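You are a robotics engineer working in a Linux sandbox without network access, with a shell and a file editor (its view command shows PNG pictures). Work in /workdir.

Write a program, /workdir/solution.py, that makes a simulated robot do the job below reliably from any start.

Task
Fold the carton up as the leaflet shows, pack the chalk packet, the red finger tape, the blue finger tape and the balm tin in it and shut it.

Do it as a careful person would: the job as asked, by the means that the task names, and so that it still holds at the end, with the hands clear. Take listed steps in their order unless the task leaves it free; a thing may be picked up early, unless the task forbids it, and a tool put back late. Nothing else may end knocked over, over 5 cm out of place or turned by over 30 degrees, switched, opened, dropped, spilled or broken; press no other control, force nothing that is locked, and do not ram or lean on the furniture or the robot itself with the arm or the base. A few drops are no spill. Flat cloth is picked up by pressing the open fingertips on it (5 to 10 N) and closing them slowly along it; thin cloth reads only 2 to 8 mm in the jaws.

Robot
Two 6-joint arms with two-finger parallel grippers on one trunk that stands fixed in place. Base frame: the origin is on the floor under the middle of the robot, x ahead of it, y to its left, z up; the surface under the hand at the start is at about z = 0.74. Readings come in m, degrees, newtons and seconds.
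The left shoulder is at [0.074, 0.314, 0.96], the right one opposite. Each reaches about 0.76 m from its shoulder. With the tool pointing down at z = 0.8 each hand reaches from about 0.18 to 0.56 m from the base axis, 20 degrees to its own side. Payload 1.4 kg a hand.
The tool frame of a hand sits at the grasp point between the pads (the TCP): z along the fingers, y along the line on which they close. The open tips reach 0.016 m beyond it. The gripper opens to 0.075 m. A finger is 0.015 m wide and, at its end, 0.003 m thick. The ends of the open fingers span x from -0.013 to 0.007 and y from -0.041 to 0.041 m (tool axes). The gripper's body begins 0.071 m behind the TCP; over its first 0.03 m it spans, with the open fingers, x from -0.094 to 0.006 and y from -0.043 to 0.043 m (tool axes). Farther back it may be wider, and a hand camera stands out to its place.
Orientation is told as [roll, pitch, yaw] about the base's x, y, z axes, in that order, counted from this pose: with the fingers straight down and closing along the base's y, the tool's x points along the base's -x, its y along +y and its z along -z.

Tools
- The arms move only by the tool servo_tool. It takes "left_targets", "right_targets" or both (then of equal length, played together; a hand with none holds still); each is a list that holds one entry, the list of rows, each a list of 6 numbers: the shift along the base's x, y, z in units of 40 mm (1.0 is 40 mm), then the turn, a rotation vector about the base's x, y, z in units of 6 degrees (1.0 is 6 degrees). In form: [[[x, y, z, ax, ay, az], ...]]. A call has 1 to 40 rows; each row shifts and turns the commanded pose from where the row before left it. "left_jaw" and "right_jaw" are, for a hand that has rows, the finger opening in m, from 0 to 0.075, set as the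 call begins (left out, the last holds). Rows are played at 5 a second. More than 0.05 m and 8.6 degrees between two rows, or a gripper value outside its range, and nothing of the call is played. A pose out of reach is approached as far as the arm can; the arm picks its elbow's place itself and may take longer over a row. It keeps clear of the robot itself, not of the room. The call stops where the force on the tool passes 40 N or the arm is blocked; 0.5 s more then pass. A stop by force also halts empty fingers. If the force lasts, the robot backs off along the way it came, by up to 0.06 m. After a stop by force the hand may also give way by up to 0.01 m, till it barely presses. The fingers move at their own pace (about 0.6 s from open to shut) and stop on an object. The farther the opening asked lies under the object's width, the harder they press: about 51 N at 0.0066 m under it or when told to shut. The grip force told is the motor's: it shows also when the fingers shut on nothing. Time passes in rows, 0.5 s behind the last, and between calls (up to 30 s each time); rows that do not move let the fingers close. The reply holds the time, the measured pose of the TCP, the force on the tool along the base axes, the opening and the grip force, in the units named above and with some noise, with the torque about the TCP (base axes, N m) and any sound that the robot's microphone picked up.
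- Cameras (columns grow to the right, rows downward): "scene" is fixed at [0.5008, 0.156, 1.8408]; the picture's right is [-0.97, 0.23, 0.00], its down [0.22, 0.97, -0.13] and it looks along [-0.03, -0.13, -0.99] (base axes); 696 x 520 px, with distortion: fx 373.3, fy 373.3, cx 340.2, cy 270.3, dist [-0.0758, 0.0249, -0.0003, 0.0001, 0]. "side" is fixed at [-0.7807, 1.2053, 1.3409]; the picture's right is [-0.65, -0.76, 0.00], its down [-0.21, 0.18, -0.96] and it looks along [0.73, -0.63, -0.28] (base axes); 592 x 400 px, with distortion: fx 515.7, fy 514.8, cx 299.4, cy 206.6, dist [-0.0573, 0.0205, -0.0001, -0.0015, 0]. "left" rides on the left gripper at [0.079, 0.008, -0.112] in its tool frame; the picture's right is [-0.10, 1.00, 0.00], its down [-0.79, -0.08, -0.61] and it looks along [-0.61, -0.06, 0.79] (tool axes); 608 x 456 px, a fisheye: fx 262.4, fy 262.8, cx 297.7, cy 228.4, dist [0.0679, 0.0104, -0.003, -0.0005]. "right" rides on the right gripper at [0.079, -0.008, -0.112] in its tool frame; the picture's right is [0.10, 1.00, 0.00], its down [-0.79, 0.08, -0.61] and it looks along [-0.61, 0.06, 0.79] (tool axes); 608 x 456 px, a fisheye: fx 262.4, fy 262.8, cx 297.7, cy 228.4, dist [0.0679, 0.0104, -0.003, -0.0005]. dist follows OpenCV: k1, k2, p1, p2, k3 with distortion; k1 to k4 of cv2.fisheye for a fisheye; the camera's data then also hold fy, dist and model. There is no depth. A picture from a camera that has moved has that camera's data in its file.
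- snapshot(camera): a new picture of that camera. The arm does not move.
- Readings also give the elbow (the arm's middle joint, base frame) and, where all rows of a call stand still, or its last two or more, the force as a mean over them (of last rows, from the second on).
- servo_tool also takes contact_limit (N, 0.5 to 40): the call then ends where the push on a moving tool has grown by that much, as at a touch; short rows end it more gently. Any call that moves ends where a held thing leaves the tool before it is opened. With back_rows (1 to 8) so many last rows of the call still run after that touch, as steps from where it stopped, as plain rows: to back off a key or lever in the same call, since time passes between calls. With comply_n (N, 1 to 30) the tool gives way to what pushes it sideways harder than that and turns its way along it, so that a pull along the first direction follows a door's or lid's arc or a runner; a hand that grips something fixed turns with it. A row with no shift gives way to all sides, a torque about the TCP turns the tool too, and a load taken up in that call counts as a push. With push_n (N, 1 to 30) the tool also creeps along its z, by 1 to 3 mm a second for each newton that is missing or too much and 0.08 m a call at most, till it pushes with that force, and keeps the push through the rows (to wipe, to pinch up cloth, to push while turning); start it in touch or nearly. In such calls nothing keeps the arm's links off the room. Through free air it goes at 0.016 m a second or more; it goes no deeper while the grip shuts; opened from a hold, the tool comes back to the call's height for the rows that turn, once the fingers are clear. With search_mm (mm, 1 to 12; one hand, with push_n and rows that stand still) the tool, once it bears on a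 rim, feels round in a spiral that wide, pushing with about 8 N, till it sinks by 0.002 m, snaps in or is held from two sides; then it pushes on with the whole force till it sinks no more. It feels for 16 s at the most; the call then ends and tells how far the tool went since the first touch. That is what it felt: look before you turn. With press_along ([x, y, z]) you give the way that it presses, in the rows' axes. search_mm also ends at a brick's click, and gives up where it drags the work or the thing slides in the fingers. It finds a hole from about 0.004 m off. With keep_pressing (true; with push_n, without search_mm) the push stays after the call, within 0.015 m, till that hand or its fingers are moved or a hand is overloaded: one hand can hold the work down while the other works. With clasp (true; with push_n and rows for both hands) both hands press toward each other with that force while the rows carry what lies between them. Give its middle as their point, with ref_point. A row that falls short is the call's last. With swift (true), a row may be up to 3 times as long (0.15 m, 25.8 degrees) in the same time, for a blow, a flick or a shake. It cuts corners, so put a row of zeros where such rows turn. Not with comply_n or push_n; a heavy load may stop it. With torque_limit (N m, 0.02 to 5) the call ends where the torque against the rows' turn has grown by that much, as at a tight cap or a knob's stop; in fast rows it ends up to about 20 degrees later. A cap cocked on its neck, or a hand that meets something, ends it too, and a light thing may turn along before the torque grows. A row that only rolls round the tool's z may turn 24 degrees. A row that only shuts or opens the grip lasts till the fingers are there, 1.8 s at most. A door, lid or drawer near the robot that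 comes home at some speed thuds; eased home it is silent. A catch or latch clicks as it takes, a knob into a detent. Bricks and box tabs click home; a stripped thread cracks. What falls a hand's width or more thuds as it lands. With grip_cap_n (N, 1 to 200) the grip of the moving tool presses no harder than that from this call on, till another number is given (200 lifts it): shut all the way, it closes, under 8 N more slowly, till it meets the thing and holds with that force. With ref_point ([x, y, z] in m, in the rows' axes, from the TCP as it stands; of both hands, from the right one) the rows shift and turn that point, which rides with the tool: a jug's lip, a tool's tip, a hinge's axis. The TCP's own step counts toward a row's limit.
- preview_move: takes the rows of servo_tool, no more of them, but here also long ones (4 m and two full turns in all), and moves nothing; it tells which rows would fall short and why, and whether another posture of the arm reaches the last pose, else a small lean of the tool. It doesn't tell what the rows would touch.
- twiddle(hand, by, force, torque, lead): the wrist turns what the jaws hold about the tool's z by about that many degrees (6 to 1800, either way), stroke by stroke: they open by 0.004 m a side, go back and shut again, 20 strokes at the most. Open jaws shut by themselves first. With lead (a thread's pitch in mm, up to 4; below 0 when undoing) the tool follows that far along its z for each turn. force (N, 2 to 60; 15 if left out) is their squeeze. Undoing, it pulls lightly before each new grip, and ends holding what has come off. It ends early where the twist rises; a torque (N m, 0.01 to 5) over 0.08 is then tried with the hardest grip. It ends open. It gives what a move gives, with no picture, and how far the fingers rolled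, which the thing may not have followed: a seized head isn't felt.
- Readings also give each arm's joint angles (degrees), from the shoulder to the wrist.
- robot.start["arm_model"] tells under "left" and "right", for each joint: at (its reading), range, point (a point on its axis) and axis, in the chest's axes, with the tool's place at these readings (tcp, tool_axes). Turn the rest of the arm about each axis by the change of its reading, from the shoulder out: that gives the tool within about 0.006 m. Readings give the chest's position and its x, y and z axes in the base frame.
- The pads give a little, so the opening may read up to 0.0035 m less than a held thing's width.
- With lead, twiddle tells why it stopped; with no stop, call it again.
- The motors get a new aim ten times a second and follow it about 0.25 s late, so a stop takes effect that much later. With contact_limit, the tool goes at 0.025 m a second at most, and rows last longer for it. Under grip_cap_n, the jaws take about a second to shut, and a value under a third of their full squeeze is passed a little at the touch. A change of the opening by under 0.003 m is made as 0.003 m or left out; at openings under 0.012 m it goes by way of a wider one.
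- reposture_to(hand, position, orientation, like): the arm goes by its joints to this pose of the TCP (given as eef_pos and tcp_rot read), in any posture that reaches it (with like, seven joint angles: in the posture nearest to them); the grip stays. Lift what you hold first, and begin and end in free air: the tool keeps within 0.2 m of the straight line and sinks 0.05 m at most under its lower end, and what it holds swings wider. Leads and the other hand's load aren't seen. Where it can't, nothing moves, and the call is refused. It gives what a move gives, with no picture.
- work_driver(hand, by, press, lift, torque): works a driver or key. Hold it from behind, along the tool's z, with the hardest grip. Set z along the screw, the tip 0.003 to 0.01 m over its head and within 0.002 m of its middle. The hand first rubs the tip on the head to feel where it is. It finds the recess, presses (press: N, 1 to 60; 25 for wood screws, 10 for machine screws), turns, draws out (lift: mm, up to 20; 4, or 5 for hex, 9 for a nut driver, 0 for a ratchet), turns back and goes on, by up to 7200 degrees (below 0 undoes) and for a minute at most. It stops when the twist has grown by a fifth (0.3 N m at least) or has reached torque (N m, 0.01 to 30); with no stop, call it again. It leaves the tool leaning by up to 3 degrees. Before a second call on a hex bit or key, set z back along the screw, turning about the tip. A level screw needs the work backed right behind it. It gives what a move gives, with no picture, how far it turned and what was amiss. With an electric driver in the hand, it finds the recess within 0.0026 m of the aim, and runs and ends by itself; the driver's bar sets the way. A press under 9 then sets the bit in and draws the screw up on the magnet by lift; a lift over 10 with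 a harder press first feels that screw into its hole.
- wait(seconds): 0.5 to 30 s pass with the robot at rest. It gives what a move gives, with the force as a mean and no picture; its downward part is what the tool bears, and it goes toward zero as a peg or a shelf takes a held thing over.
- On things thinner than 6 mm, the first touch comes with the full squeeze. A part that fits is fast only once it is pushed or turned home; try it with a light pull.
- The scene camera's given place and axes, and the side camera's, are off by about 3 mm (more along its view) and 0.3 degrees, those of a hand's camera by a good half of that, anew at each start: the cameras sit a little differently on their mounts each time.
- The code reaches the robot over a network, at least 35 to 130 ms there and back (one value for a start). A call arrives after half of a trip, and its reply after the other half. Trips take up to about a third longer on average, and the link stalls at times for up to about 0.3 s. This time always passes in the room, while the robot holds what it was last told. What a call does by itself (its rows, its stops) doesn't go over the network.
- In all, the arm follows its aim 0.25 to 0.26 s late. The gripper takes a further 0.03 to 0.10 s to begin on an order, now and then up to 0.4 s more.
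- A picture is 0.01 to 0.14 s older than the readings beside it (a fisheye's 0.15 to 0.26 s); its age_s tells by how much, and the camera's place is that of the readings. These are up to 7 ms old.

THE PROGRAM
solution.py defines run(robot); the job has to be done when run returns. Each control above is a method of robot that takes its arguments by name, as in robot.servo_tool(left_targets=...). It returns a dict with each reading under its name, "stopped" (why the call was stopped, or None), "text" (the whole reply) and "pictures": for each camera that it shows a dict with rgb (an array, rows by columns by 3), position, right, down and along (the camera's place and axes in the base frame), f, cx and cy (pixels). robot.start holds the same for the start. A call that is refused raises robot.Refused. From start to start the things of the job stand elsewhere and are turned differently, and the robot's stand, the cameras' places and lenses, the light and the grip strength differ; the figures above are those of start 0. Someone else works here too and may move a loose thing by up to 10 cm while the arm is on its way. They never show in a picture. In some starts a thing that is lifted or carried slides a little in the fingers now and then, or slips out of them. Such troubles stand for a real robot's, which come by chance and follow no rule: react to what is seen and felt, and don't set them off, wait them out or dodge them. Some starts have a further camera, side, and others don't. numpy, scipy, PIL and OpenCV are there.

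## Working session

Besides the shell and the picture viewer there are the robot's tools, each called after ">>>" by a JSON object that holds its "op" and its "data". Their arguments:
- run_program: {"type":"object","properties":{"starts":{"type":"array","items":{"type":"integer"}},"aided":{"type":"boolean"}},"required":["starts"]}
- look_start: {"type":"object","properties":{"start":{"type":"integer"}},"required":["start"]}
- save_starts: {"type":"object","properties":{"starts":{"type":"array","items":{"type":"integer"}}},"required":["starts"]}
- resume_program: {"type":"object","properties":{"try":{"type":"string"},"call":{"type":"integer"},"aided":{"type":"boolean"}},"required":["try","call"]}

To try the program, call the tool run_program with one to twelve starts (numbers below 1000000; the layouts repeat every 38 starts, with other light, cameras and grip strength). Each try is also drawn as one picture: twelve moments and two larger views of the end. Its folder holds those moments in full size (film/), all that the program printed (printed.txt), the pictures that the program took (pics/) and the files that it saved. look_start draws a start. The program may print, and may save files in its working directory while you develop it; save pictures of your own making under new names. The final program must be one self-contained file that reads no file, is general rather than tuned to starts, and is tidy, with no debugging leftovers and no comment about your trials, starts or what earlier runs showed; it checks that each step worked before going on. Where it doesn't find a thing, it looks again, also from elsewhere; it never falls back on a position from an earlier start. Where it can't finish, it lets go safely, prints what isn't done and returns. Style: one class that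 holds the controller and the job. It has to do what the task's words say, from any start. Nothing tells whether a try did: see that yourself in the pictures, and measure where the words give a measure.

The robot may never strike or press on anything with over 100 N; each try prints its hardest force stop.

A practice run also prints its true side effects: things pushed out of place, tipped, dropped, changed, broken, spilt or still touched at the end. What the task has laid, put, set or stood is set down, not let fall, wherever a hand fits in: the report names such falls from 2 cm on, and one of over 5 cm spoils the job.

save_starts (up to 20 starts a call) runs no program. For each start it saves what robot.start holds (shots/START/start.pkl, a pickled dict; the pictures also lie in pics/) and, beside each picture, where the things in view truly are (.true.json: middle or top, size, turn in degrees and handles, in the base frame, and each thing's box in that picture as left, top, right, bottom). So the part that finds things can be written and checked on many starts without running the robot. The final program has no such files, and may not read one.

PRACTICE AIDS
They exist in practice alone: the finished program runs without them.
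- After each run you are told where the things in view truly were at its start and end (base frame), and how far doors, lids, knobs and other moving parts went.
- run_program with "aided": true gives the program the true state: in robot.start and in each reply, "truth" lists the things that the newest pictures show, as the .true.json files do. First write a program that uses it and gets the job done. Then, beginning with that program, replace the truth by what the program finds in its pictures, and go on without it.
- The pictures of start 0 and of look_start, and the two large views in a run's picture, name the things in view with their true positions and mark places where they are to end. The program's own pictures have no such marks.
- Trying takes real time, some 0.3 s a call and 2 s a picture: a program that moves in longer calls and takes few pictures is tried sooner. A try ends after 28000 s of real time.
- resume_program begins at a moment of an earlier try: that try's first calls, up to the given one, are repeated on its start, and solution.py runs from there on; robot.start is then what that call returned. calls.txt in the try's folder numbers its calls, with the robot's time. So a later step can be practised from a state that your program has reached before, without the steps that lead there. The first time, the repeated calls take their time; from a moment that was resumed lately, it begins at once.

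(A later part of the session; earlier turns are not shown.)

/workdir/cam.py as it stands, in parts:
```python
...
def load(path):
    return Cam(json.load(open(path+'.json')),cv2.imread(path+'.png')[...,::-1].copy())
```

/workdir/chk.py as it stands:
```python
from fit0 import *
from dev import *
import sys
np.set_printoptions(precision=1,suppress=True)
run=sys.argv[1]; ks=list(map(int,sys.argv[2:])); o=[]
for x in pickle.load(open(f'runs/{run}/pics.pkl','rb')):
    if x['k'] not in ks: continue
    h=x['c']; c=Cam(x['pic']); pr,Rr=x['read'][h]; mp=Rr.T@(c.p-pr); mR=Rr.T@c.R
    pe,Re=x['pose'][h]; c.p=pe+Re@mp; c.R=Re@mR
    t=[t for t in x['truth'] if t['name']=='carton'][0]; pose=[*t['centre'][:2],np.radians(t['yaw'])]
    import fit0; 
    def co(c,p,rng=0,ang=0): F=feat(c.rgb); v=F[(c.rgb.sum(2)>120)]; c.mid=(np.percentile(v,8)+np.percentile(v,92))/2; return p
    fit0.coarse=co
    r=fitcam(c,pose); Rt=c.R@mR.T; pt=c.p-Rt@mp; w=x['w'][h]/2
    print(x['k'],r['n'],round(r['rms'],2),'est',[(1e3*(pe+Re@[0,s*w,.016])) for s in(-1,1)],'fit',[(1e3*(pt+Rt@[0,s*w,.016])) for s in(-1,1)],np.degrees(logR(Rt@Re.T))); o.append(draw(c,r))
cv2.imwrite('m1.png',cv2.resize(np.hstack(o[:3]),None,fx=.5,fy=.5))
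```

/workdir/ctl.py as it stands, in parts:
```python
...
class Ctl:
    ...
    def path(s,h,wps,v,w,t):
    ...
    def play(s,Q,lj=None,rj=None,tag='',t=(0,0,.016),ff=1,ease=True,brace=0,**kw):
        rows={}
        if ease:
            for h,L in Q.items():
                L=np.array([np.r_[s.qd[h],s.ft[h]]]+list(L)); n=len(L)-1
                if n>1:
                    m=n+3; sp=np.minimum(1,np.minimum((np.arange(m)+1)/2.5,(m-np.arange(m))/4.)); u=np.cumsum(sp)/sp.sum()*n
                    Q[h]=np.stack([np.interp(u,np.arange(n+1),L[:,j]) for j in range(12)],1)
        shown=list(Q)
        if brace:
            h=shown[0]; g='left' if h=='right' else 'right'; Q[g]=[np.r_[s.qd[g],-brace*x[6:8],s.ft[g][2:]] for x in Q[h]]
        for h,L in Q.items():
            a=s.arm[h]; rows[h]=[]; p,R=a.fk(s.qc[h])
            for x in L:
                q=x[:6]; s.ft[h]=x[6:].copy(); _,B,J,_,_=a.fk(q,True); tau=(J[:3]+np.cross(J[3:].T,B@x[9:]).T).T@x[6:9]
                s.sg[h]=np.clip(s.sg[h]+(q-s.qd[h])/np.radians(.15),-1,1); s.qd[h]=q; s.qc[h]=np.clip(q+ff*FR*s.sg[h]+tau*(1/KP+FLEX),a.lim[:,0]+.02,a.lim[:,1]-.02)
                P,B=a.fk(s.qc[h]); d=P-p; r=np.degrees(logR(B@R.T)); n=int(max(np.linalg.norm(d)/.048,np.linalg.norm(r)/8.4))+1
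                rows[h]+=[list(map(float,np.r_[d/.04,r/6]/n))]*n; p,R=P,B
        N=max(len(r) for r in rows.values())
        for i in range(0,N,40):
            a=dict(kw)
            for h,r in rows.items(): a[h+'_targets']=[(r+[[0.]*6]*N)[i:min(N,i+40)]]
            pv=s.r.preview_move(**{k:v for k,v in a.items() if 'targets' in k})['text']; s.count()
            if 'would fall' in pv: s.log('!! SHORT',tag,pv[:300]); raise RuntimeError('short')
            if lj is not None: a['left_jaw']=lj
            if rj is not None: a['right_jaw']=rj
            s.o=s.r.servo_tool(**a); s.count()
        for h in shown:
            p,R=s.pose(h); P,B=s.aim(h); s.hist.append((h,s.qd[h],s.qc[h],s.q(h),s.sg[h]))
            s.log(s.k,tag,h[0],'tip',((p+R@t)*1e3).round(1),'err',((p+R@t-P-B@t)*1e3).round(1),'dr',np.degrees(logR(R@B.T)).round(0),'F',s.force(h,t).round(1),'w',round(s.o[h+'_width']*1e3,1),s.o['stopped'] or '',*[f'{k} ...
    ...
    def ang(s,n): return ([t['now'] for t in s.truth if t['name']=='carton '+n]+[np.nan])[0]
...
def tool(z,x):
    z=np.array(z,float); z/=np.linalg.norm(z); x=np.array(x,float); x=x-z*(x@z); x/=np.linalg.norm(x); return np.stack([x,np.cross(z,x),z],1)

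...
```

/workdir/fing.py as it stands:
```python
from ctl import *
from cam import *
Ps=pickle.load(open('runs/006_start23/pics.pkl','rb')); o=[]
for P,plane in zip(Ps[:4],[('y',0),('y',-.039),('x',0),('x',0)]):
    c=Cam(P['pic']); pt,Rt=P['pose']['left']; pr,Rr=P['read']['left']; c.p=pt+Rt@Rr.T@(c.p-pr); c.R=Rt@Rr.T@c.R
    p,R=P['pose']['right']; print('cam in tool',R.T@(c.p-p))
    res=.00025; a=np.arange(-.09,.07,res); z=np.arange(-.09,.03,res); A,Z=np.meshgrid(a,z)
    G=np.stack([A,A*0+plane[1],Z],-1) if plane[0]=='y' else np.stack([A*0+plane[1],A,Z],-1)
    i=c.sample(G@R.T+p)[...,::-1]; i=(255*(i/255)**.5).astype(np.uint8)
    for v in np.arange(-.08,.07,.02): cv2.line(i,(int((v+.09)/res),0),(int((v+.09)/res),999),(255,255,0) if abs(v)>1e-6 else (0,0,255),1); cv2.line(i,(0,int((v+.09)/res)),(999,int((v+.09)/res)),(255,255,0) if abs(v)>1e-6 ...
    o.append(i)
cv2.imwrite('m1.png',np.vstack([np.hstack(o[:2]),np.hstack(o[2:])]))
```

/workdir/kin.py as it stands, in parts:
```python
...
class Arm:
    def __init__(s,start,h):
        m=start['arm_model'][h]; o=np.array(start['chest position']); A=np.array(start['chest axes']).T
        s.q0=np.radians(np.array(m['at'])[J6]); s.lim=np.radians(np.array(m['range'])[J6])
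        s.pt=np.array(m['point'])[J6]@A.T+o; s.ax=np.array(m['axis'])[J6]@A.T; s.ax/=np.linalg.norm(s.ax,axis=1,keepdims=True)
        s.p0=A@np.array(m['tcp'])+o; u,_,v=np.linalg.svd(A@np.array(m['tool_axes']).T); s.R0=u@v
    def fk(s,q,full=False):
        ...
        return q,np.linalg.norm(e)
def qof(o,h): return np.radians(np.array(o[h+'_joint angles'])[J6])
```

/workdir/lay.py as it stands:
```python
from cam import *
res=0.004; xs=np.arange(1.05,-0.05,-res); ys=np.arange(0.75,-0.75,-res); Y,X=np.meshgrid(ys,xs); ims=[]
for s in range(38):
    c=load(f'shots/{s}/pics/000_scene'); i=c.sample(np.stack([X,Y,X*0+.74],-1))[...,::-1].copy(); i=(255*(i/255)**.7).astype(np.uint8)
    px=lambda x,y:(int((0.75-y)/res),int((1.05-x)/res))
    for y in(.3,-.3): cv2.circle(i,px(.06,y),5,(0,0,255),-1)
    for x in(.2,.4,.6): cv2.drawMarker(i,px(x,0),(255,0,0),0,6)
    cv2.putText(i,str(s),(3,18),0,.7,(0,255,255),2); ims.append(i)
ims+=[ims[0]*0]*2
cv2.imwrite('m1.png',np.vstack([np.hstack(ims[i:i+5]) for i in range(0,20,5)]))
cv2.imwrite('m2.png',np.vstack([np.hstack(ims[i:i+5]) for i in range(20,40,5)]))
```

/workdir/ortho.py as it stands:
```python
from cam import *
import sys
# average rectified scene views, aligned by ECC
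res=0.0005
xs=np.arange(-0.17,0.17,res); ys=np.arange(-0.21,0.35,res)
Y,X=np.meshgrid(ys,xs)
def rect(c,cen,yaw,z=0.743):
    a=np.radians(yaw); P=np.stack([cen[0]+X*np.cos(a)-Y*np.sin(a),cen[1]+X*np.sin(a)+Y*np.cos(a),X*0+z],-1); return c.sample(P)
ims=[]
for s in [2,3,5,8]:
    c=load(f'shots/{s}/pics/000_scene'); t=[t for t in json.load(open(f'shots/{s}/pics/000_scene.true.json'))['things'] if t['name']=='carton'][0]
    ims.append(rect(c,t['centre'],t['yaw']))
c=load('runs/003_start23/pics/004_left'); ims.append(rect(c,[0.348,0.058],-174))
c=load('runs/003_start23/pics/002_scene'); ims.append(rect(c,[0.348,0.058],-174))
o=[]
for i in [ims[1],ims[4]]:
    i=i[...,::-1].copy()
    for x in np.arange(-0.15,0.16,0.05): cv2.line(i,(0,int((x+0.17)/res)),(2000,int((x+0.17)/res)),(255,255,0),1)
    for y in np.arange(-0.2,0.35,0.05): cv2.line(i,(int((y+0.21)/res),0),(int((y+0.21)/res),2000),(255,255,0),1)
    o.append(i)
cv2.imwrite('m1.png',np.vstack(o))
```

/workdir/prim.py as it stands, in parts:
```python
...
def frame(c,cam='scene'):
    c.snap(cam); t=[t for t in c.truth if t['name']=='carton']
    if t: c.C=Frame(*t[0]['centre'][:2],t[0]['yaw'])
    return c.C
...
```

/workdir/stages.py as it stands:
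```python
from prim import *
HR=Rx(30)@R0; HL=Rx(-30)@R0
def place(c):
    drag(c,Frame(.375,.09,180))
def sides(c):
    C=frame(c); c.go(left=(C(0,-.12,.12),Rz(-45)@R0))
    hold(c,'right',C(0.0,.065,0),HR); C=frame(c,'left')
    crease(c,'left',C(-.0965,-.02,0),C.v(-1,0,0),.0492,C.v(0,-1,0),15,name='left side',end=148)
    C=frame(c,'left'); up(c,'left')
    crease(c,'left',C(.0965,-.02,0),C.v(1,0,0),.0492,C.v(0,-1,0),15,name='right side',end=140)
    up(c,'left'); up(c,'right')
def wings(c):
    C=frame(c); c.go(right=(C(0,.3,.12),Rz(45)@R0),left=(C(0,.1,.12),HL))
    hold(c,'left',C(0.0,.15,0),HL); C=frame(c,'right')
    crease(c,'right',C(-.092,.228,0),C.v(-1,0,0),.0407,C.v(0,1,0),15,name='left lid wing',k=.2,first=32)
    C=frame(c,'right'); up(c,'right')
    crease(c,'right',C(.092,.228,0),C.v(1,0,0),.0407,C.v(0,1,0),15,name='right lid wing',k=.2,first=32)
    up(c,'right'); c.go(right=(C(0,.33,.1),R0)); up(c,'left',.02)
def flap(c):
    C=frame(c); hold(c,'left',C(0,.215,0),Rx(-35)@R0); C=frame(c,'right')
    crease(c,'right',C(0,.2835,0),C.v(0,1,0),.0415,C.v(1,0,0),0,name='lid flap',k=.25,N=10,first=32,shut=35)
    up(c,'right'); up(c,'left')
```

View /workdir/start0/pics/000_scene.png

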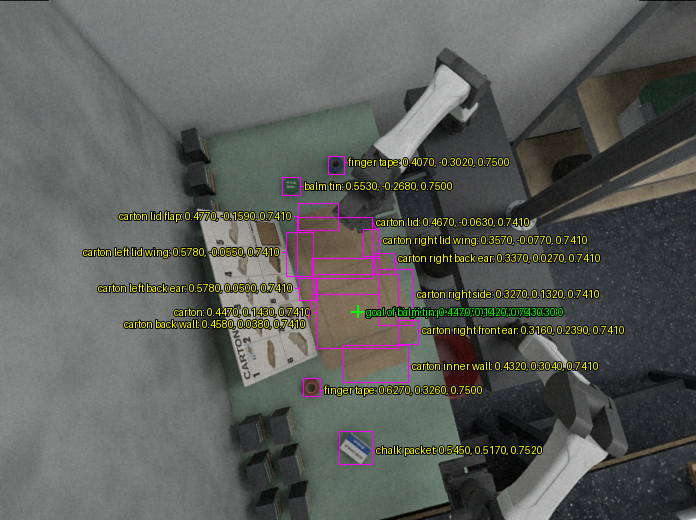

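View /workdir/start0/pics/000_side.png

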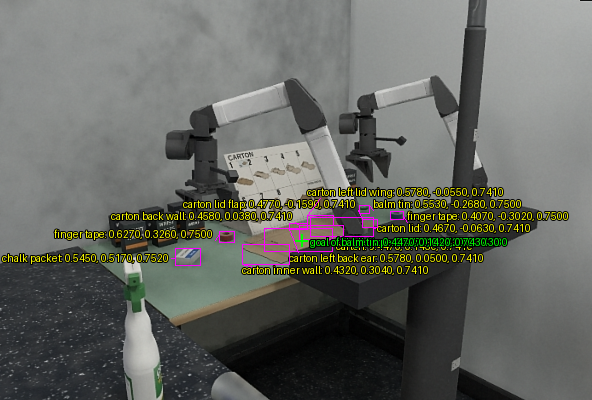

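```bash
cd /workdir; ls start0 start0/pics pics runs runs/021* shots/23 shots/23/pics; cat dev.py cam.py fit0.py; cat shots/23/pics/*scene*.true.json | python3 -c "
import json,sys
d=json.load(sys.stdin)
for t in (d if isinstance(d,list) else d.get('things',d)): print(t)"
```

```text
pics:

runs:
003_start23
004_start23
004_start24
005_start23
006_start23
007_start23
008_start23
009_start23
010_start23
011_start23
012_start23
013_start23
014_start23
015_start23
016_start23
017_start23
018_start23
019_start23
020_start23
021_start23

runs/021_start23:
calls.txt
film
film.png
hist.pkl
log.txt
p001sc.png
p010le.png
p019le.png
p022le.png
p025le.png
p028le.png
p031le.png
p032le.png
p041le.png
p044le.png
p047le.png
p050le.png
p053le.png
p054le.png
p063le.png
p066le.png
p069le.png
p070le.png
p079le.png
p082le.png
p085le.png
p088le.png
p091le.png
p094le.png
p097le.png
p100le.png
p101le.png
p110le.png
p113le.png
p116le.png
p119le.png
p122le.png
p125le.png
p128le.png
p131le.png
p132le.png
p141le.png
p144le.png
p147le.png
p150le.png
p153le.png
p156le.png
p159le.png
p162le.png
p163le.png
p172le.png
p175le.png
p178le.png
p181le.png
p184le.png
p187le.png
p190le.png
p193le.png
p194le.png
p203le.png
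p206le.png
p209le.png
p212le.png
p215le.png
p218le.png
p221le.png
p224le.png
p225le.png
p234le.png
p237le.png
p240le.png
p243le.png
p246le.png
p249le.png
p252le.png
p255le.png
p256le.png
p265le.png
p268le.png
p271le.png
p274le.png
p277le.png
p280le.png
p283le.png
p286le.png
pics
pics.pkl
printed.txt
solution.py
states.pkl

shots/23:
pics
start.pkl

shots/23/pics:
000_left.json
000_left.png
000_left.true.json
000_right.json
000_right.png
000_right.true.json
000_scene.json
000_scene.png
000_scene.true.json
000_side.json
000_side.png
000_side.true.json

start0:
pics

start0/pics:
000_left.json
000_left.png
000_right.json
000_right.png
000_scene.json
000_scene.png
000_side.json
000_side.png
import numpy as np, cv2, json, pickle, time
from scipy.spatial.transform import Rotation as Rot
np.set_printoptions(precision=4,suppress=True,linewidth=200)
R0=np.diag([-1.,1,-1])
def rpy2R(r): return Rot.from_euler('xyz',r,degrees=True).as_matrix()@R0
def R2rpy(R): return Rot.from_matrix(R@R0).as_euler('xyz',degrees=True)
def rv(v): return Rot.from_rotvec(v).as_matrix()
def logR(R): return Rot.from_matrix(R).as_rotvec()
def Rz(d): return rv([0,0,np.radians(d)])
def Ry(d): return rv([0,np.radians(d),0])
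def Rx(d): return rv([np.radians(d),0,0])
class Dev:
    def __init__(s,robot,cmd=None):
        s.r=robot; s.o=robot.start; s.cmd=cmd or {h:s.pose(h) for h in('left','right')}; s.n=0
    def pose(s,h): return np.array(s.o[h+'_eef_pos']),rpy2R(s.o[h+'_tcp_rot'])
    def rows(s,h,wps,v=0.03,w=7,n=None):
        p,R=s.cmd[h]; out=[]
        for P,Q in wps:
            P=p if P is None else np.array(P,float); Q=R if Q is None else Q
            d=P-p; a=logR(Q@R.T)
            k=n or max(1,int(np.ceil(max(np.linalg.norm(d)/v,np.degrees(np.linalg.norm(a))/w))))
            out+= [list(np.r_[d/k/0.04,np.degrees(a)/k/6])]*k; p,R=P,Q
        s.cmd[h]=(p,R); return out
    def go(s,left=None,right=None,v=0.03,w=7,lj=None,rj=None,show=True,n=None,**kw):
        rows={}
        for h,x in(('left',left),('right',right)):
            if x is not None: rows[h]=s.rows(h,x if isinstance(x,list) else [x],v,w,n)
        N=max(len(r) for r in rows.values())
        for i in range(0,N,40):
            a=dict(kw)
            for h,r in rows.items():
                r=r+[[0]*6]*(N-len(r)); a[h+'_targets']=[[list(map(float,x)) for x in r[i:i+40]]]
            if lj is not None: a['left_jaw']=lj
            if rj is not None: a['right_jaw']=rj
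            s.o=s.r.servo_tool(**a)
        if show:
            for h in rows:
                p,R=s.pose(h); print(h,'t',s.o['time'],'p',p,'err mm',((p-s.cmd[h][0])*1e3).round(1),'deg',np.degrees(logR(R@s.cmd[h][1].T)).round(1),'F',s.o[h+'_wrist_force'],'w',s.o[h+'_width'],s.o['stopped'])
        return s.o
    def snap(s,c):
        o=s.r.snapshot(camera=c); s.last=o; s.n+=1
        return o
import numpy as np, cv2, json
class Cam:
    def __init__(s,d,rgb=None):
        s.p=np.array(d['position'],float); M=np.array([d['right'],d['down'],d['along']],float).T
        u,_,v=np.linalg.svd(M); s.R=u@v
        s.f=np.array([d['f'],d.get('fy',d['f'])]); s.c=np.array([d['cx'],d['cy']]); s.k=np.array(d.get('dist',[0]*5),float); s.fish=d.get('model')=='fisheye'
        s.rgb=d['rgb'] if rgb is None else rgb
    def proj(s,P):
        q=(np.asarray(P,float)-s.p)@s.R; k=s.k
        if s.fish:
            r=np.hypot(q[...,0],q[...,1])+1e-12; t=np.arctan2(r,q[...,2]); t2=t*t
            xy=q[...,:2]*(t*(1+t2*(k[0]+t2*(k[1]+t2*(k[2]+t2*k[3]))))/r)[...,None]
        else:
            x,y=q[...,0]/q[...,2],q[...,1]/q[...,2]; r2=x*x+y*y; g=1+r2*(k[0]+r2*(k[1]+r2*k[4]))
            xy=np.stack([x*g+2*k[2]*x*y+k[3]*(r2+2*x*x),y*g+k[2]*(r2+2*y*y)+2*k[3]*x*y],-1)
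        return xy*s.f+s.c
    def ray(s,uv):
        uv=np.asarray(uv,float); K=np.array([[s.f[0],0,s.c[0]],[0,s.f[1],s.c[1]],[0,0,1]])
        if s.fish:
            xy=(uv-s.c)/s.f; r=np.linalg.norm(xy,axis=-1)+1e-12; t=r.copy(); k=s.k
            for _ in range(15): t2=t*t; t=r/(1+t2*(k[0]+t2*(k[1]+t2*(k[2]+t2*k[3]))))
            d=np.concatenate([xy*(np.sin(t)/r)[...,None],np.cos(t)[...,None]],-1)
        else:
            xy=cv2.undistortPoints(uv.reshape(-1,1,2),K,s.k).reshape(uv.shape); d=np.concatenate([xy,np.ones(xy.shape[:-1]+(1,))],-1); d/=np.linalg.norm(d,axis=-1,keepdims=True)
        return d@s.R.T
    def hit(s,uv,z):
        d=s.ray(uv); return s.p+d*((z-s.p[2])/d[...,2])[...,None]
    def sample(s,P,img=None):
        uv=s.proj(P).astype(np.float32); return cv2.remap(s.rgb if img is None else img,uv[...,0],uv[...,1],cv2.INTER_CUBIC)
def load(path):
    return Cam(json.load(open(path+'.json')),cv2.imread(path+'.png')[...,::-1].copy())
from cam import *
from scipy.spatial.transform import Rotation as Rot
from scipy.ndimage import map_coordinates
HALF=np.array([(0,-.184),(.034,-.184),(.038,-.1865),(.068,-.1865),(.072,-.184),(.091,-.184),(.094,-.1374),(.095,-.1310),(.0985,-.1310),(.0985,-.1375),(.1325,-.1375),(.143,-.1165),(.1457,-.078),(.1457,.078),(.143,.118),(.1325,.1345),(.0985,.1345),(.093,.136),(.107,.144),(.121,.160),(.1327,.181),(.1327,.261),(.093,.276),(.092,.2835),(.087,.285),(.076,.325),(0,.325)])
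def outline(H=HALF): return np.vstack([H,(H*[-1,1])[-2:0:-1]])
def samples(O,step=0.004):
    P=[];N=[];I=[]
    for i,(a,b) in enumerate(zip(O,np.roll(O,-1,0))):
        L=np.linalg.norm(b-a); n=int(L/step)
        if n<2: continue
        t=(np.arange(n)+.5)/n; P.append(a+t[:,None]*(b-a)); N+= [[(b-a)[1]/L,-(b-a)[0]/L]]*n; I+=[i]*n
    return np.vstack(P),np.array(N),np.array(I)
def feat(rgb,s=0.8):
    f=cv2.GaussianBlur(rgb.astype(np.float32),(0,0),s)+4
    return (f[...,0]-f[...,1])/(f[...,0]+f[...,1])
def place(P,pose,z=0.743):
    a=pose[2]; return np.stack([pose[0]+P[...,0]*np.cos(a)-P[...,1]*np.sin(a),pose[1]+P[...,0]*np.sin(a)+P[...,1]*np.cos(a),P[...,0]*0+z],-1)
def coarse(c,pose,rng=0.05,ang=8):
    res=0.003; F=feat(c.rgb); v=F[(c.rgb.sum(2)>120)]; c.mid=(np.percentile(v,8)+np.percentile(v,92))/2; F=F-c.mid; xs=np.arange(-0.16-rng,0.16+rng,res); ys=np.arange(-0.2-rng,0.34+rng,res); X,Y=np.meshgrid(xs,ys)
    n=int(rng/res); T=np.zeros((X.shape[0]-2*n,X.shape[1]-2*n),np.uint8)
    cv2.fillPoly(T,[((outline()-[xs[n],ys[n]])/res).round().astype(np.int32)],1); T=np.where(T>0,1,-1*cv2.dilate(T,np.ones((9,9))).astype(float)).astype(np.float32)
    best=None
    for a in np.arange(-ang,ang+.1,1.):
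        p=np.array(pose)+[0,0,np.radians(a)]; I=np.clip(c.sample(place(np.stack([X,Y],-1),p),F),-.04,.04)
        S=cv2.matchTemplate(I,T,cv2.TM_CCORR); _,m,_,l=cv2.minMaxLoc(S)
        if best is None or m>best[0]: best=(m,np.r_[place((np.array(l)-n)*res,p)[:2],p[2]])
    return best[1]
def edges(c,F,P,N,rng,valid=None):
    u=c.proj(P); n=c.proj(P+N*1e-3)-u; T=np.cross([0,0,1],N); t=c.proj(P+T*1e-3)-u; t/=np.linalg.norm(t,axis=1,keepdims=True)
    m=np.stack([t[:,1],-t[:,0]],1); m*=np.sign((m*n).sum(1))[:,None]
    s=np.arange(-rng-3,rng+3.01,.5); U=u[:,None]+s[None,:,None]*m[:,None]
    V=np.mean([map_coordinates(F,[(U+k*t[:,None])[...,1],(U+k*t[:,None])[...,0]],order=1,cval=np.nan) for k in(-1,0,1)],0)
    g=np.nan_to_num(V[:,4:-8]-V[:,8:-4]); ins=V[:,:-12]; out=V[:,12:]
    g=g*(ins>c.mid+0.02)*(out<c.mid-0.02); k=g.argmax(1); ii=np.arange(len(k)); kk=np.clip(k,1,g.shape[1]-2)
    g0=np.nan_to_num(V[:,4:-8]-V[:,8:-4]); a,b,cc=g0[ii,kk-1],g0[ii,kk],g0[ii,kk+1]; off=np.clip(.5*(a-cc)/(a-2*b+cc-1e-9),-1,1)
    d=s[6:-6][kk]+off*.5; ok=(g[ii,k]>0.03)&(k==kk)
    return u+d[:,None]*m,m,ok
def fitcam(c,pose,O=None):
    # moves camera c so that the blank at pose fits
    q=coarse(c,pose); a=pose[2]-q[2]; Rr=Rot.from_rotvec([0,0,a]).as_matrix()
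    c.p=Rr@(c.p-[q[0],q[1],0])+[pose[0],pose[1],0]; c.R=Rr@c.R
    P2,N2,I=samples(outline() if O is None else O); P=place(P2,pose,0.7425); N=place(N2,[0,0,pose[2]],0); F=feat(c.rgb)
    for rng in(16,12,8,5,3,3):
        e,m,ok=edges(c,F,P,N,rng)
        for it in range(4):
            r=((c.proj(P)-e)*m).sum(1); J=[]; p0,R0=c.p,c.R
            for k in range(6):
                d=np.zeros(6); d[k]=1e-5; c.p=p0+d[:3]; c.R=Rot.from_rotvec(d[3:]).as_matrix()@R0
                J.append((((c.proj(P)-e)*m).sum(1)-r)/1e-5)
            J=np.array(J).T; w=ok/(1+(r/(rng/5))**2); H=J.T@(J*w[:,None]); d=-np.linalg.solve(H+np.diag([1e4]*3+[1e2]*3),J.T@(w*r))
            c.p=p0+d[:3]; c.R=Rot.from_rotvec(d[3:]).as_matrix()@R0
    return dict(n=ok.sum(),rms=np.sqrt((w*r*r).sum()/w.sum()),e=e,ok=ok,r=r,I=I,P=P,H=H,m=m,N=N)
def draw(c,res):
    im=cv2.resize(c.rgb[...,::-1],None,fx=2,fy=2)
    for u in c.proj(res['P']): cv2.circle(im,tuple(((u+.25)*2).round().astype(int)),1,(0,255,255),-1)
    for u in res['e'][res['ok']]: cv2.circle(im,tuple(((u+.25)*2).round().astype(int)),1,(0,0,255),-1)
    return im
if __name__=='__main__':
    np.set_printoptions(precision=2,suppress=True)
    pose=[0.348,0.058,np.radians(-174)]; o=[]
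    for n in ['004_left','011_left','019_right','002_scene']:
        c=load('runs/003_start23/pics/'+n); p0,R0=c.p,c.R; r=fitcam(c,pose)
        print(n,r['n'],r['rms'],(c.p-p0)*1e3,np.degrees(Rot.from_matrix(c.R@R0.T).as_rotvec())); o.append(draw(c,r))
    cv2.imwrite('m1.png',np.vstack([o[0][:600],o[2][:700]]))
{'name': 'carton', 'centre': [0.348, 0.058, 0.741], 'size': [0.193, 0.163, 0.003], 'yaw': -174.0, 'tilt': 0, 'foot_top_z': [0.74, 0.743], 'box': [296, 217, 399, 325]}
{'name': 'chalk packet', 'centre': [0.317, 0.348, 0.752], 'size': [0.075, 0.05, 0.024], 'yaw': -179.0, 'tilt': 0, 'foot_top_z': [0.74, 0.764], 'box': [454, 303, 487, 345]}
{'name': 'carton inside', 'top': [0.348, 0.057, 0.743], 'size': [0.166, 0.126], 'yaw': -174.0}
{'name': 'finger tape', 'centre': [0.357, 0.425, 0.75], 'size': [0.048, 0.048, 0.02], 'yaw': -7.0, 'tilt': 0, 'foot_top_z': [0.74, 0.76], 'box': [478, 346, 501, 369]}
{'name': 'finger tape', 'centre': [0.62, -0.343, 0.75], 'size': [0.048, 0.048, 0.02], 'yaw': 4.0, 'tilt': 0, 'foot_top_z': [0.74, 0.76], 'box': [120, 269, 144, 292]}
{'name': 'balm tin', 'centre': [0.534, -0.228, 0.75], 'size': [0.05, 0.05, 0.02], 'yaw': 34.0, 'tilt': 0, 'foot_top_z': [0.74, 0.76], 'box': [183, 263, 207, 286]}
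{'name': 'carton inner wall', 'centre': [0.332, 0.219, 0.741], 'handles': [[0.331, 0.235, 0.741]], 'moves': 'turns', 'axis': [1.0, 0.1, 0.0], 'pivot': [0.335, 0.195, 0.741], 'now': -0.0, 'shut_open': [90.0, 0.0], 'box': [402, 259, 439, 311]}
{'name': 'carton wall top', 'centre': [0.335, 0.192, 0.741], 'moves': 'turns', 'axis': [1.0, 0.1, 0.0], 'pivot': [0.335, 0.188, 0.741], 'now': -0.0, 'shut_open': [90.0, 0.0], 'box': [407, 257, 421, 283]}
{'name': 'carton front wall', 'centre': [0.338, 0.164, 0.741], 'moves': 'turns', 'axis': [1.0, 0.1, 0.0], 'pivot': [0.34, 0.14, 0.741], 'now': -0.0, 'shut_open': [90.0, 0.0], 'box': [363, 247, 419, 334]}
{'name': 'carton left front ear', 'centre': [0.458, 0.177, 0.741], 'handles': [[0.446, 0.199, 0.741]], 'moves': 'turns', 'axis': [1.0, 0.1, 0.0], 'pivot': [0.462, 0.148, 0.741], 'now': -0.0, 'shut_open': [90.0, 0.0], 'box': [352, 325, 385, 351]}
{'name': 'carton right back ear', 'centre': [0.238, -0.059, 0.741], 'handles': [[0.244, -0.079, 0.741]], 'moves': 'turns', 'axis': [-1.0, -0.1, 0.0], 'pivot': [0.235, -0.032, 0.741], 'now': 0.0, 'shut_open': [90.0, 0.0], 'box': [324, 195, 344, 217]}
{'name': 'carton right front ear', 'centre': [0.217, 0.153, 0.741], 'handles': [[0.219, 0.176, 0.741]], 'moves': 'turns', 'axis': [1.0, 0.1, 0.0], 'pivot': [0.219, 0.124, 0.741], 'now': -0.0, 'shut_open': [90.0, 0.0], 'box': [398, 229, 428, 256]}
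{'name': 'carton right lid wing', 'centre': [0.259, -0.162, 0.741], 'handles': [[0.246, -0.175, 0.741]], 'moves': 'turns', 'axis': [-0.1, 1.0, 0.0], 'pivot': [0.277, -0.157, 0.741], 'now': 0.0, 'shut_open': [90.0, 0.0]}
{'name': 'carton back wall', 'centre': [0.359, -0.047, 0.741], 'moves': 'turns', 'axis': [-1.0, -0.1, 0.0], 'pivot': [0.356, -0.023, 0.741], 'now': -0.0, 'shut_open': [90.0, 0.0], 'box': [276, 213, 333, 293]}
{'name': 'carton right side', 'centre': [0.228, 0.046, 0.741], 'moves': 'turns', 'axis': [-0.1, 1.0, 0.0], 'pivot': [0.252, 0.049, 0.741], 'now': 0.0, 'shut_open': [90.0, 0.0], 'box': [335, 199, 407, 246]}
{'name': 'carton lid', 'centre': [0.369, -0.148, 0.741], 'moves': 'turns', 'axis': [-1.0, -0.1, 0.0], 'pivot': [0.361, -0.072, 0.741], 'now': 0.0, 'shut_open': [90.0, 0.0], 'box': [217, 182, 308, 282]}
```

```bash
mkdir -p /workdir/src /workdir/old; cd /workdir; mv a?.py fing.py lay.py ortho.py parts.py stages.py prim.py chk.py old/ 2>/dev/null
cat > src/a_head.py <<'EOF'
"""Folds a flat mailer carton, packs four small things into it and shuts it."""
from collections import namedtuple
from types import SimpleNamespace

import cv2
import numpy as np
from scipy.ndimage import map_coordinates
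from scipy.optimize import least_squares
from scipy.spatial.transform import Rotation

HANDS = ("left", "right")
X, Y, UP = np.eye(3)
TABLE = 0.74
TIP = np.array([0, 0, 0.016])          # the fingertips, in the tool frame
JAW = 0.075                            # the widest opening
DOWN = np.diag([-1.0, 1.0, -1.0])      # the tool's axes at roll = pitch = yaw = 0

# The arms: which of the told joints move, and how these give way.
JOINTS = [0, 1, 3, 4, 5, 6]
STIFFNESS = np.array([80.0, 80, 80, 10, 10, 10])               # N m / rad
FRICTION = np.radians([0.4, 1.35, 1.2, 1.05, 0.8, 0.58])       # lag behind the command
FLEX = np.radians([0.12, 0.08, 0.15, 0.55, 0.55, 0.55])        # unread bend per N m
LINK_MASS = np.array([1.3, 1.0, 0.45, 0.4, 0.7])
# Likely size of an arm's errors: joint zeros, sag, base shift and tilt, link lengths, tool.
ARM_ERROR = np.r_[np.radians([2] * 6), np.radians([0.1, 0.2, 0.5, 0.5]), [0.004] * 3,
                  np.radians([0.4] * 2), [0.006] * 2, [0.002] * 3]

# A point of a path: the tool's `spot` is `at` a place, the tool has the axes `turn`
# and pushes there with `force`.
Way = namedtuple("Way", "at turn force spot", defaults=(np.zeros(3), TIP))


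class Fault(Exception):
    """A step did not go as planned."""


def sin(degrees):
    return np.sin(np.radians(degrees))


def cos(degrees):
    return np.cos(np.radians(degrees))


def unit(vector):
    return np.asarray(vector, float) / np.linalg.norm(vector)


def spin(vector):
    """The rotation matrix of a rotation vector."""
    return Rotation.from_rotvec(vector).as_matrix()


def about(axis, degrees):
    return spin(unit(axis) * np.radians(degrees))


def between(a, b):
    """The rotation vector that turns the axes a into the axes b."""
    return Rotation.from_matrix(b @ a.T).as_rotvec()


def square(matrix):
    """The nearest rotation matrix."""
    u, _, v = np.linalg.svd(matrix)
    return u @ v


def tool_axes(fingers, camera_side):
    """Tool axes from the way the fingers point and the side that the camera is on."""
    z = unit(fingers)
    x = unit(camera_side - z * (z @ camera_side))
    return np.stack([x, np.cross(z, x), z], 1)

EOF
cat > src/c_arm.py <<'EOF'
    # ------------------------------------------------------------------ the arms

    def make_arm(self, hand):
        start = self.robot.start
        model = start["arm_model"][hand]
        origin, chest = np.array(start["chest position"]), np.array(start["chest axes"]).T
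        return SimpleNamespace(
            zero=np.radians(model["at"])[JOINTS], limits=np.radians(model["range"])[JOINTS],
            points=np.array(model["point"])[JOINTS] @ chest.T + origin,
            axes=np.array([unit(chest @ model["axis"][j]) for j in JOINTS]),
            tcp=chest @ model["tcp"] + origin, turn=square(chest @ np.array(model["tool_axes"]).T),
            error=np.zeros(len(ARM_ERROR)), jaw=JAW)

    def chain(self, hand, q):
        """By the told model: TCP, tool axes, Jacobian, and the joints' places and axes."""
        arm = self.arms[hand]
        turn, shift, points, axes = np.eye(3), np.zeros(3), [], []
        for point, axis, step in zip(arm.points, arm.axes, spin(arm.axes * (q - arm.zero)[:, None])):
            points.append(turn @ point + shift)
            axes.append(turn @ axis)
            shift = shift + turn @ (point - step @ point)
            turn = turn @ step
        tcp, points, axes = turn @ arm.tcp + shift, np.array(points), np.array(axes)
        return tcp, turn @ arm.turn, np.vstack([np.cross(axes, tcp - points).T, axes.T]), points, axes

    def true_pose(self, hand, q, error=None):
        """Where the tool truly is when the joints read q."""
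        e = self.arms[hand].error if error is None else error
        tcp, turn, _, points, axes = self.chain(hand, q)
        centres = np.vstack([(points[1:4] + points[2:5]) / 2, points[4], tcp + turn @ [-0.044, 0, -0.1]])
        mass = np.cumsum(LINK_MASS[::-1])[::-1]
        moment = np.cumsum((centres * LINK_MASS[:, None])[::-1], 0)[::-1] - mass[:, None] * points[1:]
        weight = (axes[1:] * np.cross(moment, -9.81 * UP)).sum(1)[:4] - [9, 5, 0.5, 0]
        tcp, turn, _, points, _ = self.chain(hand, q + e[:6] + np.r_[0, e[6:10] * weight, 0])
        tcp = tcp + e[15:17] @ (points[2:4] - points[1:3]) + turn @ e[17:20]
        tilt = spin(np.r_[e[13:15], 0])
        return points[0] + tilt @ (tcp - points[0]) + e[10:13], tilt @ turn

    def solve(self, hand, tcp, turn, q):
        """The joint readings near q that truly give this pose, or None if it is out of reach."""
        limits = self.arms[hand].limits
        for _ in range(50):
            here, axes = self.true_pose(hand, q)
            miss = np.r_[tcp - here, 0.2 * between(axes, turn)]
            if np.linalg.norm(miss) < 2e-4:
                return q
            jacobian = self.chain(hand, q)[2] * np.repeat([1, 0.2], 3)[:, None]
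            step = np.linalg.solve(jacobian.T @ jacobian + 1e-5 * np.eye(6), jacobian.T @ miss)
            q = np.clip(q + step * min(1, 0.4 / np.abs(step).max()), limits[:, 0] + 0.05, limits[:, 1] - 0.05)
        return None

    def posture(self, hand, way):
        """The usual, elbow-up joint angles for a point of a path, or None."""
        foot = self.arms[hand].points[0]
        heading = np.arctan2(way.at[1] - foot[1], way.at[0] - foot[0])
        first = self.arms[hand].axes[0, 2] * heading
        return self.solve(hand, way.at - way.turn @ way.spot, way.turn,
                          np.r_[first, np.radians([30, 100, 30, 90, 0])])

    def joints(self, hand):
        """The joint readings, sharpened by the finer reading of the tool's pose."""
        q = np.radians(self.now[hand + "_joint angles"])[JOINTS]
        tcp, turn, jacobian, _, _ = self.chain(hand, q)
        read = Rotation.from_euler("xyz", self.now[hand + "_tcp_rot"], degrees=True).as_matrix() @ DOWN
        miss = np.r_[self.now[hand + "_eef_pos"] - tcp, between(turn, read)]
        return q + np.clip(0.5 * np.linalg.lstsq(jacobian, miss, rcond=1e-2)[0], -0.002, 0.002)

    def load(self, hand):
        """The joint torques that go into pushing on something."""
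        arm = self.arms[hand]
        return STIFFNESS * (arm.command - self.joints(hand) - FRICTION * arm.heading)

    def pose(self, hand):
        return self.true_pose(hand, self.joints(hand) - FLEX * self.load(hand))

    def place_of(self, hand, spot=TIP):
        tcp, turn = self.pose(hand)
        return tcp + turn @ spot

    def lever(self, hand, q, spot):
        """The Jacobian of a spot of the tool."""
        _, turn, jacobian, _, _ = self.chain(hand, q)
        return jacobian[:3] + np.cross(jacobian[3:].T, turn @ spot).T

    def push(self, hand, spot=TIP):
        """The force with which the spot pushes, told mostly by the joints with least friction."""
        weight = 1 / (FRICTION * STIFFNESS)
        lever = self.lever(hand, self.joints(hand), spot)
        return np.linalg.lstsq(lever.T * weight[:, None], self.load(hand) * weight, rcond=None)[0]

    def aim(self, hand, spot=TIP):
        """The last point of the hand's path."""
        tcp, turn = self.true_pose(hand, self.arms[hand].goal)
        return Way(tcp + turn @ spot, turn, self.arms[hand].force, spot)

    def width(self, hand):
        return self.now[hand + "_width"]

    def call(self, control, **arguments):
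        reply = getattr(self.robot, control)(**arguments)
        if "left_eef_pos" in reply:
            self.now = reply
        return reply

    def take_over(self, hand):
        """Plan on from where the arm reads, as the robot does after a stop."""
        arm = self.arms[hand]
        arm.goal = arm.command = self.joints(hand)
        arm.heading, arm.force, arm.spot = np.zeros(6), np.zeros(3), TIP

    def line(self, hand, ways, step, degrees):
        """Rows (joints, force, spot) along straight lines through the ways."""
        q, last, rows = self.arms[hand].goal, self.aim(hand, ways[0].spot), []
        for way in ways:
            turn = between(last.turn, way.turn)
            count = int(np.ceil(max(np.linalg.norm(way.at - last.at) / step, 1e-3,
                                    np.degrees(np.linalg.norm(turn)) / degrees,
                                    np.linalg.norm(way.force - last.force) / 3)))
            for part in np.arange(1, count + 1) / count:
                at, force, spot = (last[k] + part * (way[k] - last[k]) for k in (0, 2, 3))
                axes = spin(turn * part) @ last.turn
                q = self.solve(hand, at - axes @ spot, axes, q)
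                if q is None:
                    raise Fault(f"the {hand} hand cannot reach {at.round(3)}")
                rows.append(np.r_[q, force, spot])
            last = way
        return rows

    def move(self, paths, step=0.02, degrees=5, jaws=None, cap=None):
        """Move one hand or both along their ways, by at most `step` and `degrees` a row."""
        self.play({hand: self.line(hand, [ways] if isinstance(ways, Way) else ways, step, degrees)
                   for hand, ways in paths.items()}, jaws, cap)

    def grip(self, hand, opening, cap=None, rows=5):
        arm = self.arms[hand]
        self.play({hand: [np.r_[arm.goal, arm.force, arm.spot]] * rows}, {hand: opening}, cap, ease=False)

    def play(self, plans, jaws=None, cap=None, ease=True):
        """Play planned rows; the command leads them by what friction and the push will take."""
        targets, ends = {}, {}
        longest = max(len(plan) for plan in plans.values())
        ramp = np.arange(longest + 3 if ease and longest > 1 else longest)
        pace = np.minimum(1, np.minimum((ramp + 1) / 2.5, (len(ramp) - ramp) / 4)) if ease else ramp * 0 + 1
        for hand, plan in plans.items():
            arm = self.arms[hand]
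            plan = np.array([np.r_[arm.goal, arm.force, arm.spot]] + list(plan))
            along = np.cumsum(pace) / pace.sum() * (len(plan) - 1)
            plan = np.stack([np.interp(along, np.arange(len(plan)), column) for column in plan.T], 1)
            goal, heading = arm.goal, arm.heading
            tcp, turn = self.chain(hand, arm.command)[:2]
            targets[hand] = []
            for q, force, spot in zip(plan[:, :6], plan[:, 6:9], plan[:, 9:]):
                heading, goal = np.clip(heading + (q - goal) / np.radians(0.15), -1, 1), q
                command = q + FRICTION * heading + force @ self.lever(hand, q, spot) * (1 / STIFFNESS + FLEX)
                command = np.clip(command, arm.limits[:, 0] + 0.02, arm.limits[:, 1] - 0.02)
                to, axes = self.chain(hand, command)[:2]
                targets[hand].append(np.r_[(to - tcp) / 0.04, np.degrees(between(turn, axes)) / 6])
                tcp, turn = to, axes
            ends[hand] = dict(goal=goal, heading=heading, command=command, force=force, spot=spot)
        rows = np.array(list(targets.values()))
        size = np.maximum(np.linalg.norm(rows[..., :3], axis=2) / 1.2, np.linalg.norm(rows[..., 3:], axis=2) / 1.4)
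        split = size.max(0).astype(int) + 1
        rows = np.repeat(rows / split[:, None], split, axis=1)
        for first in range(0, rows.shape[1], 40):
            order = {hand + "_targets": [part[first:first + 40].tolist()] for hand, part in zip(plans, rows)}
            if np.abs(rows).max() > 1e-6 and "would fall" in self.call("preview_move", **order)["text"]:
                self.lost |= set(plans) if first else set()
                raise Fault("a move would fall short")
            for hand, opening in (jaws or {}).items():
                order[hand + "_jaw"] = self.arms[hand].jaw = float(np.clip(opening, 0, JAW))
            if cap:
                order["grip_cap_n"] = cap
            if self.call("servo_tool", **order)["stopped"]:
                self.lost |= set(HANDS)
                raise Fault(self.now["stopped"])
        for hand, end in ends.items():
            vars(self.arms[hand]).update(end)

EOF
cat > src/b_class.py <<'EOF'

class CartonPacker:
    """The controller and the job."""

    def __init__(self, robot):
        self.robot, self.now = robot, robot.start
        self.arms = {hand: self.make_arm(hand) for hand in HANDS}
        self.lost = set()       # hands whose commanded pose the robot has changed by itself
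        for hand in HANDS:
            self.take_over(hand)

EOF
cat > build.py <<'EOF'
# python3 build.py [experiment file]  -> solution.py (with dev tail when an experiment is given)
import sys,glob
s=''.join(open(f).read() for f in sorted(glob.glob('/workdir/src/*.py')))
open('/workdir/core.py','w').write(s)
if len(sys.argv)>1: s+='\n\n'+open('/workdir/devtail.py').read()+'\n'+open(sys.argv[1]).read()
open('/workdir/solution.py','w').write(s)
compile(s,'solution.py','exec')
EOF
cat > devtail.py <<'EOF'
import pickle, os, glob, traceback
np.set_printoptions(precision=3,suppress=True,linewidth=200)
class Dev(CartonPacker):
    def __init__(s,robot,res=None):
        s.f=open('log.txt','w'); s.k=0; s.truth=robot.start.get('truth') or []; s.quiet=False; s.ang={}
        if res:
            d=glob.glob(f'/workdir/runs/{res[0]:03d}_*')[0]; s.__dict__.update(pickle.load(open(f'{d}/st_{res[1]}.pkl','rb'))); s.robot=robot
        else: super().__init__(robot)
    def log(s,*a): print(s.k,*a,file=s.f,flush=True)
    def mark(s,name):
        s.log('#### stage',name); pickle.dump({k:v for k,v in vars(s).items() if k not in('robot','f')},open(f'st_{name}.pkl','wb'))
    def call(s,control,**a):
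        s.k+=1; r=super().call(control,**a)
        if control=='preview_move' and 'would fall' in r['text']: s.log('!! SHORT',r['text'][:400])
        if control=='servo_tool':
            for l in r['text'].split('\n'):
                if any(w in l for w in('sound','heard','click','thud')): s.log('   SOUND',l[-150:])
        if control=='snapshot':
            c=a['camera']; cv2.imwrite(f'p{s.k:04d}{c[:2]}.png',r['pictures'][c]['rgb'][...,::-1]); s.truth=r.get('truth') or []
            pickle.dump(dict(c=c,pic=r['pictures'][c],truth=s.truth,pose={h:s.pose(h) for h in HANDS},q={h:s.joints(h)-FLEX*s.load(h) for h in HANDS},now={k:v for k,v in r.items() if k not in('pictures','truth','text')}),open(f'p{s.k:04d}{c[:2]}.pkl','wb'))
            s.ang.update({t['name'][7:]:t['now'] for t in s.truth if 'now' in t})
            s.log('   ',c,' '.join(f"{''.join(w[0] for w in t['name'].split()[1:])}={t['now']:.0f}" for t in s.truth if 'now' in t and abs(t['now'])>.5),*[(t['centre'],t['yaw'],t['tilt']) for t in s.truth if t['name']=='carton'])
        return r
    def play(s,plans,*a,**k):
        super().play(plans,*a,**k)
        if s.quiet: return
        for h in plans:
            t=s.arms[h].spot; w=s.aim(h,t); p=s.place_of(h,t)
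            s.log(h[0],(p*1e3).round(),'err',((p-w.at)*1e3).round(1),'dr',np.degrees(between(w.turn,s.pose(h)[1])).round(),'F',s.push(h,t).round(),'w',round(s.width(h)*1e3,1),'g',s.now[h+'_gripper_force'])
    def peek(s,c='scene'):
        s.call('snapshot',camera=c)
        for t in s.truth:
            if t['name']=='carton': s.origin=np.r_[t['centre'][:2],TABLE]; s.frame=about(UP,t['yaw'])
    def at(s,x,y,z=0): return s.origin+s.frame@[x,y,z]
def stages(robot,L,res=None,seed=23):
    c=Dev(robot,res); on=not res
    if not res and seed is not None:
        for h in HANDS: c.arms[h].error=np.load(f'/workdir/z{seed}{h}.npy')
    try:
        for f in L:
            on=on or f.__name__==res[1]
            if on: c.mark(f.__name__); f(c)
        c.mark('end')
    except Exception: c.log(traceback.format_exc()[-700:]); c.call('snapshot',camera='scene')
EOF
python3 build.py; python3 - <<'EOF'
import pickle,numpy as np,time,sys
sys.path.insert(0,'/workdir')
from core import *
np.set_printoptions(precision=3,suppress=True,linewidth=200)
class R: start=pickle.load(open('/workdir/shots/23/start.pkl','rb'))
c=CartonPacker(R)
print(R.start.keys())
for h in HANDS:
    a=c.arms[h]; print(np.degrees(a.limits).T,np.degrees(a.zero),a.axes[0],a.points)
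    w=c.aim(h); t=time.time(); print(np.degrees(c.posture(h,w)),np.degrees(a.goal),time.time()-t)
EOF
```

```text
dict_keys(['stopped', 'text', 'time', 'left_eef_pos', 'left_tcp_rot', 'left_wrist_force', 'left_torque', 'left_width', 'left_gripper_force', 'left_joint angles', 'left_elbow', 'right_eef_pos', 'right_tcp_rot', 'right_wrist_force', 'right_torque', 'right_width', 'right_gripper_force', 'right_joint angles', 'right_elbow', 'chest position', 'chest axes', 'pictures', 'arm_model'])
[[-148.  -88.    2.  -88.    2. -118.]
 [ 173.  118.  175.   88.  178.  118.]] [ 9.46 16.68 91.97 70.95 90.63  9.26] [ 0.  0. -1.] [[0.06  0.3   0.919]
 [0.08  0.297 0.96 ]
 [0.155 0.284 1.213]
 [0.402 0.243 1.191]
 [0.442 0.236 1.117]
 [0.403 0.243 1.082]]
[ 9.496 16.702 91.951 70.996 90.637  9.301] [ 9.498 16.706 91.94  71.003 90.637  9.303] 0.002643585205078125
[[-148.  -88.    2.  -88.    2. -118.]
 [ 173.  118.  175.   88.  178.  118.]] [43.2  14.67 84.03 81.   90.1  42.46] [0. 0. 1.] [[ 0.06  -0.3    0.919]
 [ 0.075 -0.286  0.96 ]
 [ 0.123 -0.241  1.215]
 [ 0.306 -0.069  1.237]
 [ 0.335 -0.041  1.164]
 [ 0.307 -0.068  1.128]]
[43.207 14.692 83.993 81.017 90.112 42.501] [43.207 14.692 83.993 81.017 90.112 42.501] 0.0019202232360839844
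```

```bash
cd /workdir
cat > e1.py <<'EOF'
def pinch(c,h,H,u,r,cam,a0,rolls,P=20,N=12,name='',shut=None):
    e=np.cross(UP,u); e*=np.sign(e@cam)
    T=lambda rho:tool_axes(u*sin(rho)-UP*cos(rho),e)
    sg=np.sign(T(0)[:,1]@u); B=lambda w:np.array([0,-sg*(w/2+.001),.016])
    d=JAW-r*cos(a0)-.006; b=H-u*d+.003*UP; r0=-2.2 if a0<3 else 0
    c.move({h:Way(b+.07*UP,T(r0),spot=B(JAW))},jaws={h:JAW})
    c.move({h:Way(b+.006*UP,T(r0),spot=B(JAW))},step=.012)
    mid=B(JAW)*[1,.3,1] if a0<3 else B(JAW)
    c.move({h:Way(b+T(r0)@(mid-B(JAW)),T(r0),-P*UP,mid)},step=.004)
    c.grip(h,.045,cap=N,rows=6); w=c.width(h); c.peek(h)
    d=w-r*cos(a0); hh=r*sin(a0); b=c.place_of(h,B(w)); b[2]=TABLE+.003; c.log('d',d)
    W=lambda rho:d*cos(rho)+np.sqrt(max(0,r*r-(d*sin(rho)+hh)**2))
    last=0
    for rho in rolls:
        c.move({h:[Way(b,T(x),-P*UP,B(min(W(x),c.width(h)))) for x in np.linspace(last,rho,4)[1:]]},degrees=3,jaws={h:0.02}); last=rho
        c.log('rho',rho,'exp w',round(W(rho)*1e3,1),'exp a',round(rho+np.degrees(np.arcsin(min(1,(d*sin(rho)+hh)/r))))); c.peek(h)
    w=c.width(h)
    c.move({h:Way(b,T(last),spot=B(w))}); c.move({h:Way(b+.004*UP,T(last),spot=B(JAW))},jaws={h:JAW})
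    c.move({h:Way(b+.08*UP,T(0),spot=B(JAW))}); c.peek(h)
def far(c):
    c.peek(); c.move({'right':Way([.3,-.3,.88],DOWN)})
    pinch(c,'left',c.at(-.0965,-.02),-c.frame[:,0],.0492,Y,0,(8,20,32,45))
    pinch(c,'left',c.at(-.0965,-.02),-c.frame[:,0],.0492,Y,c.ang['left side'],(0.1,10,20,30))
def run(robot): stages(robot,[far])
EOF
python3 build.py e1.py
```

```text
(no output)
```

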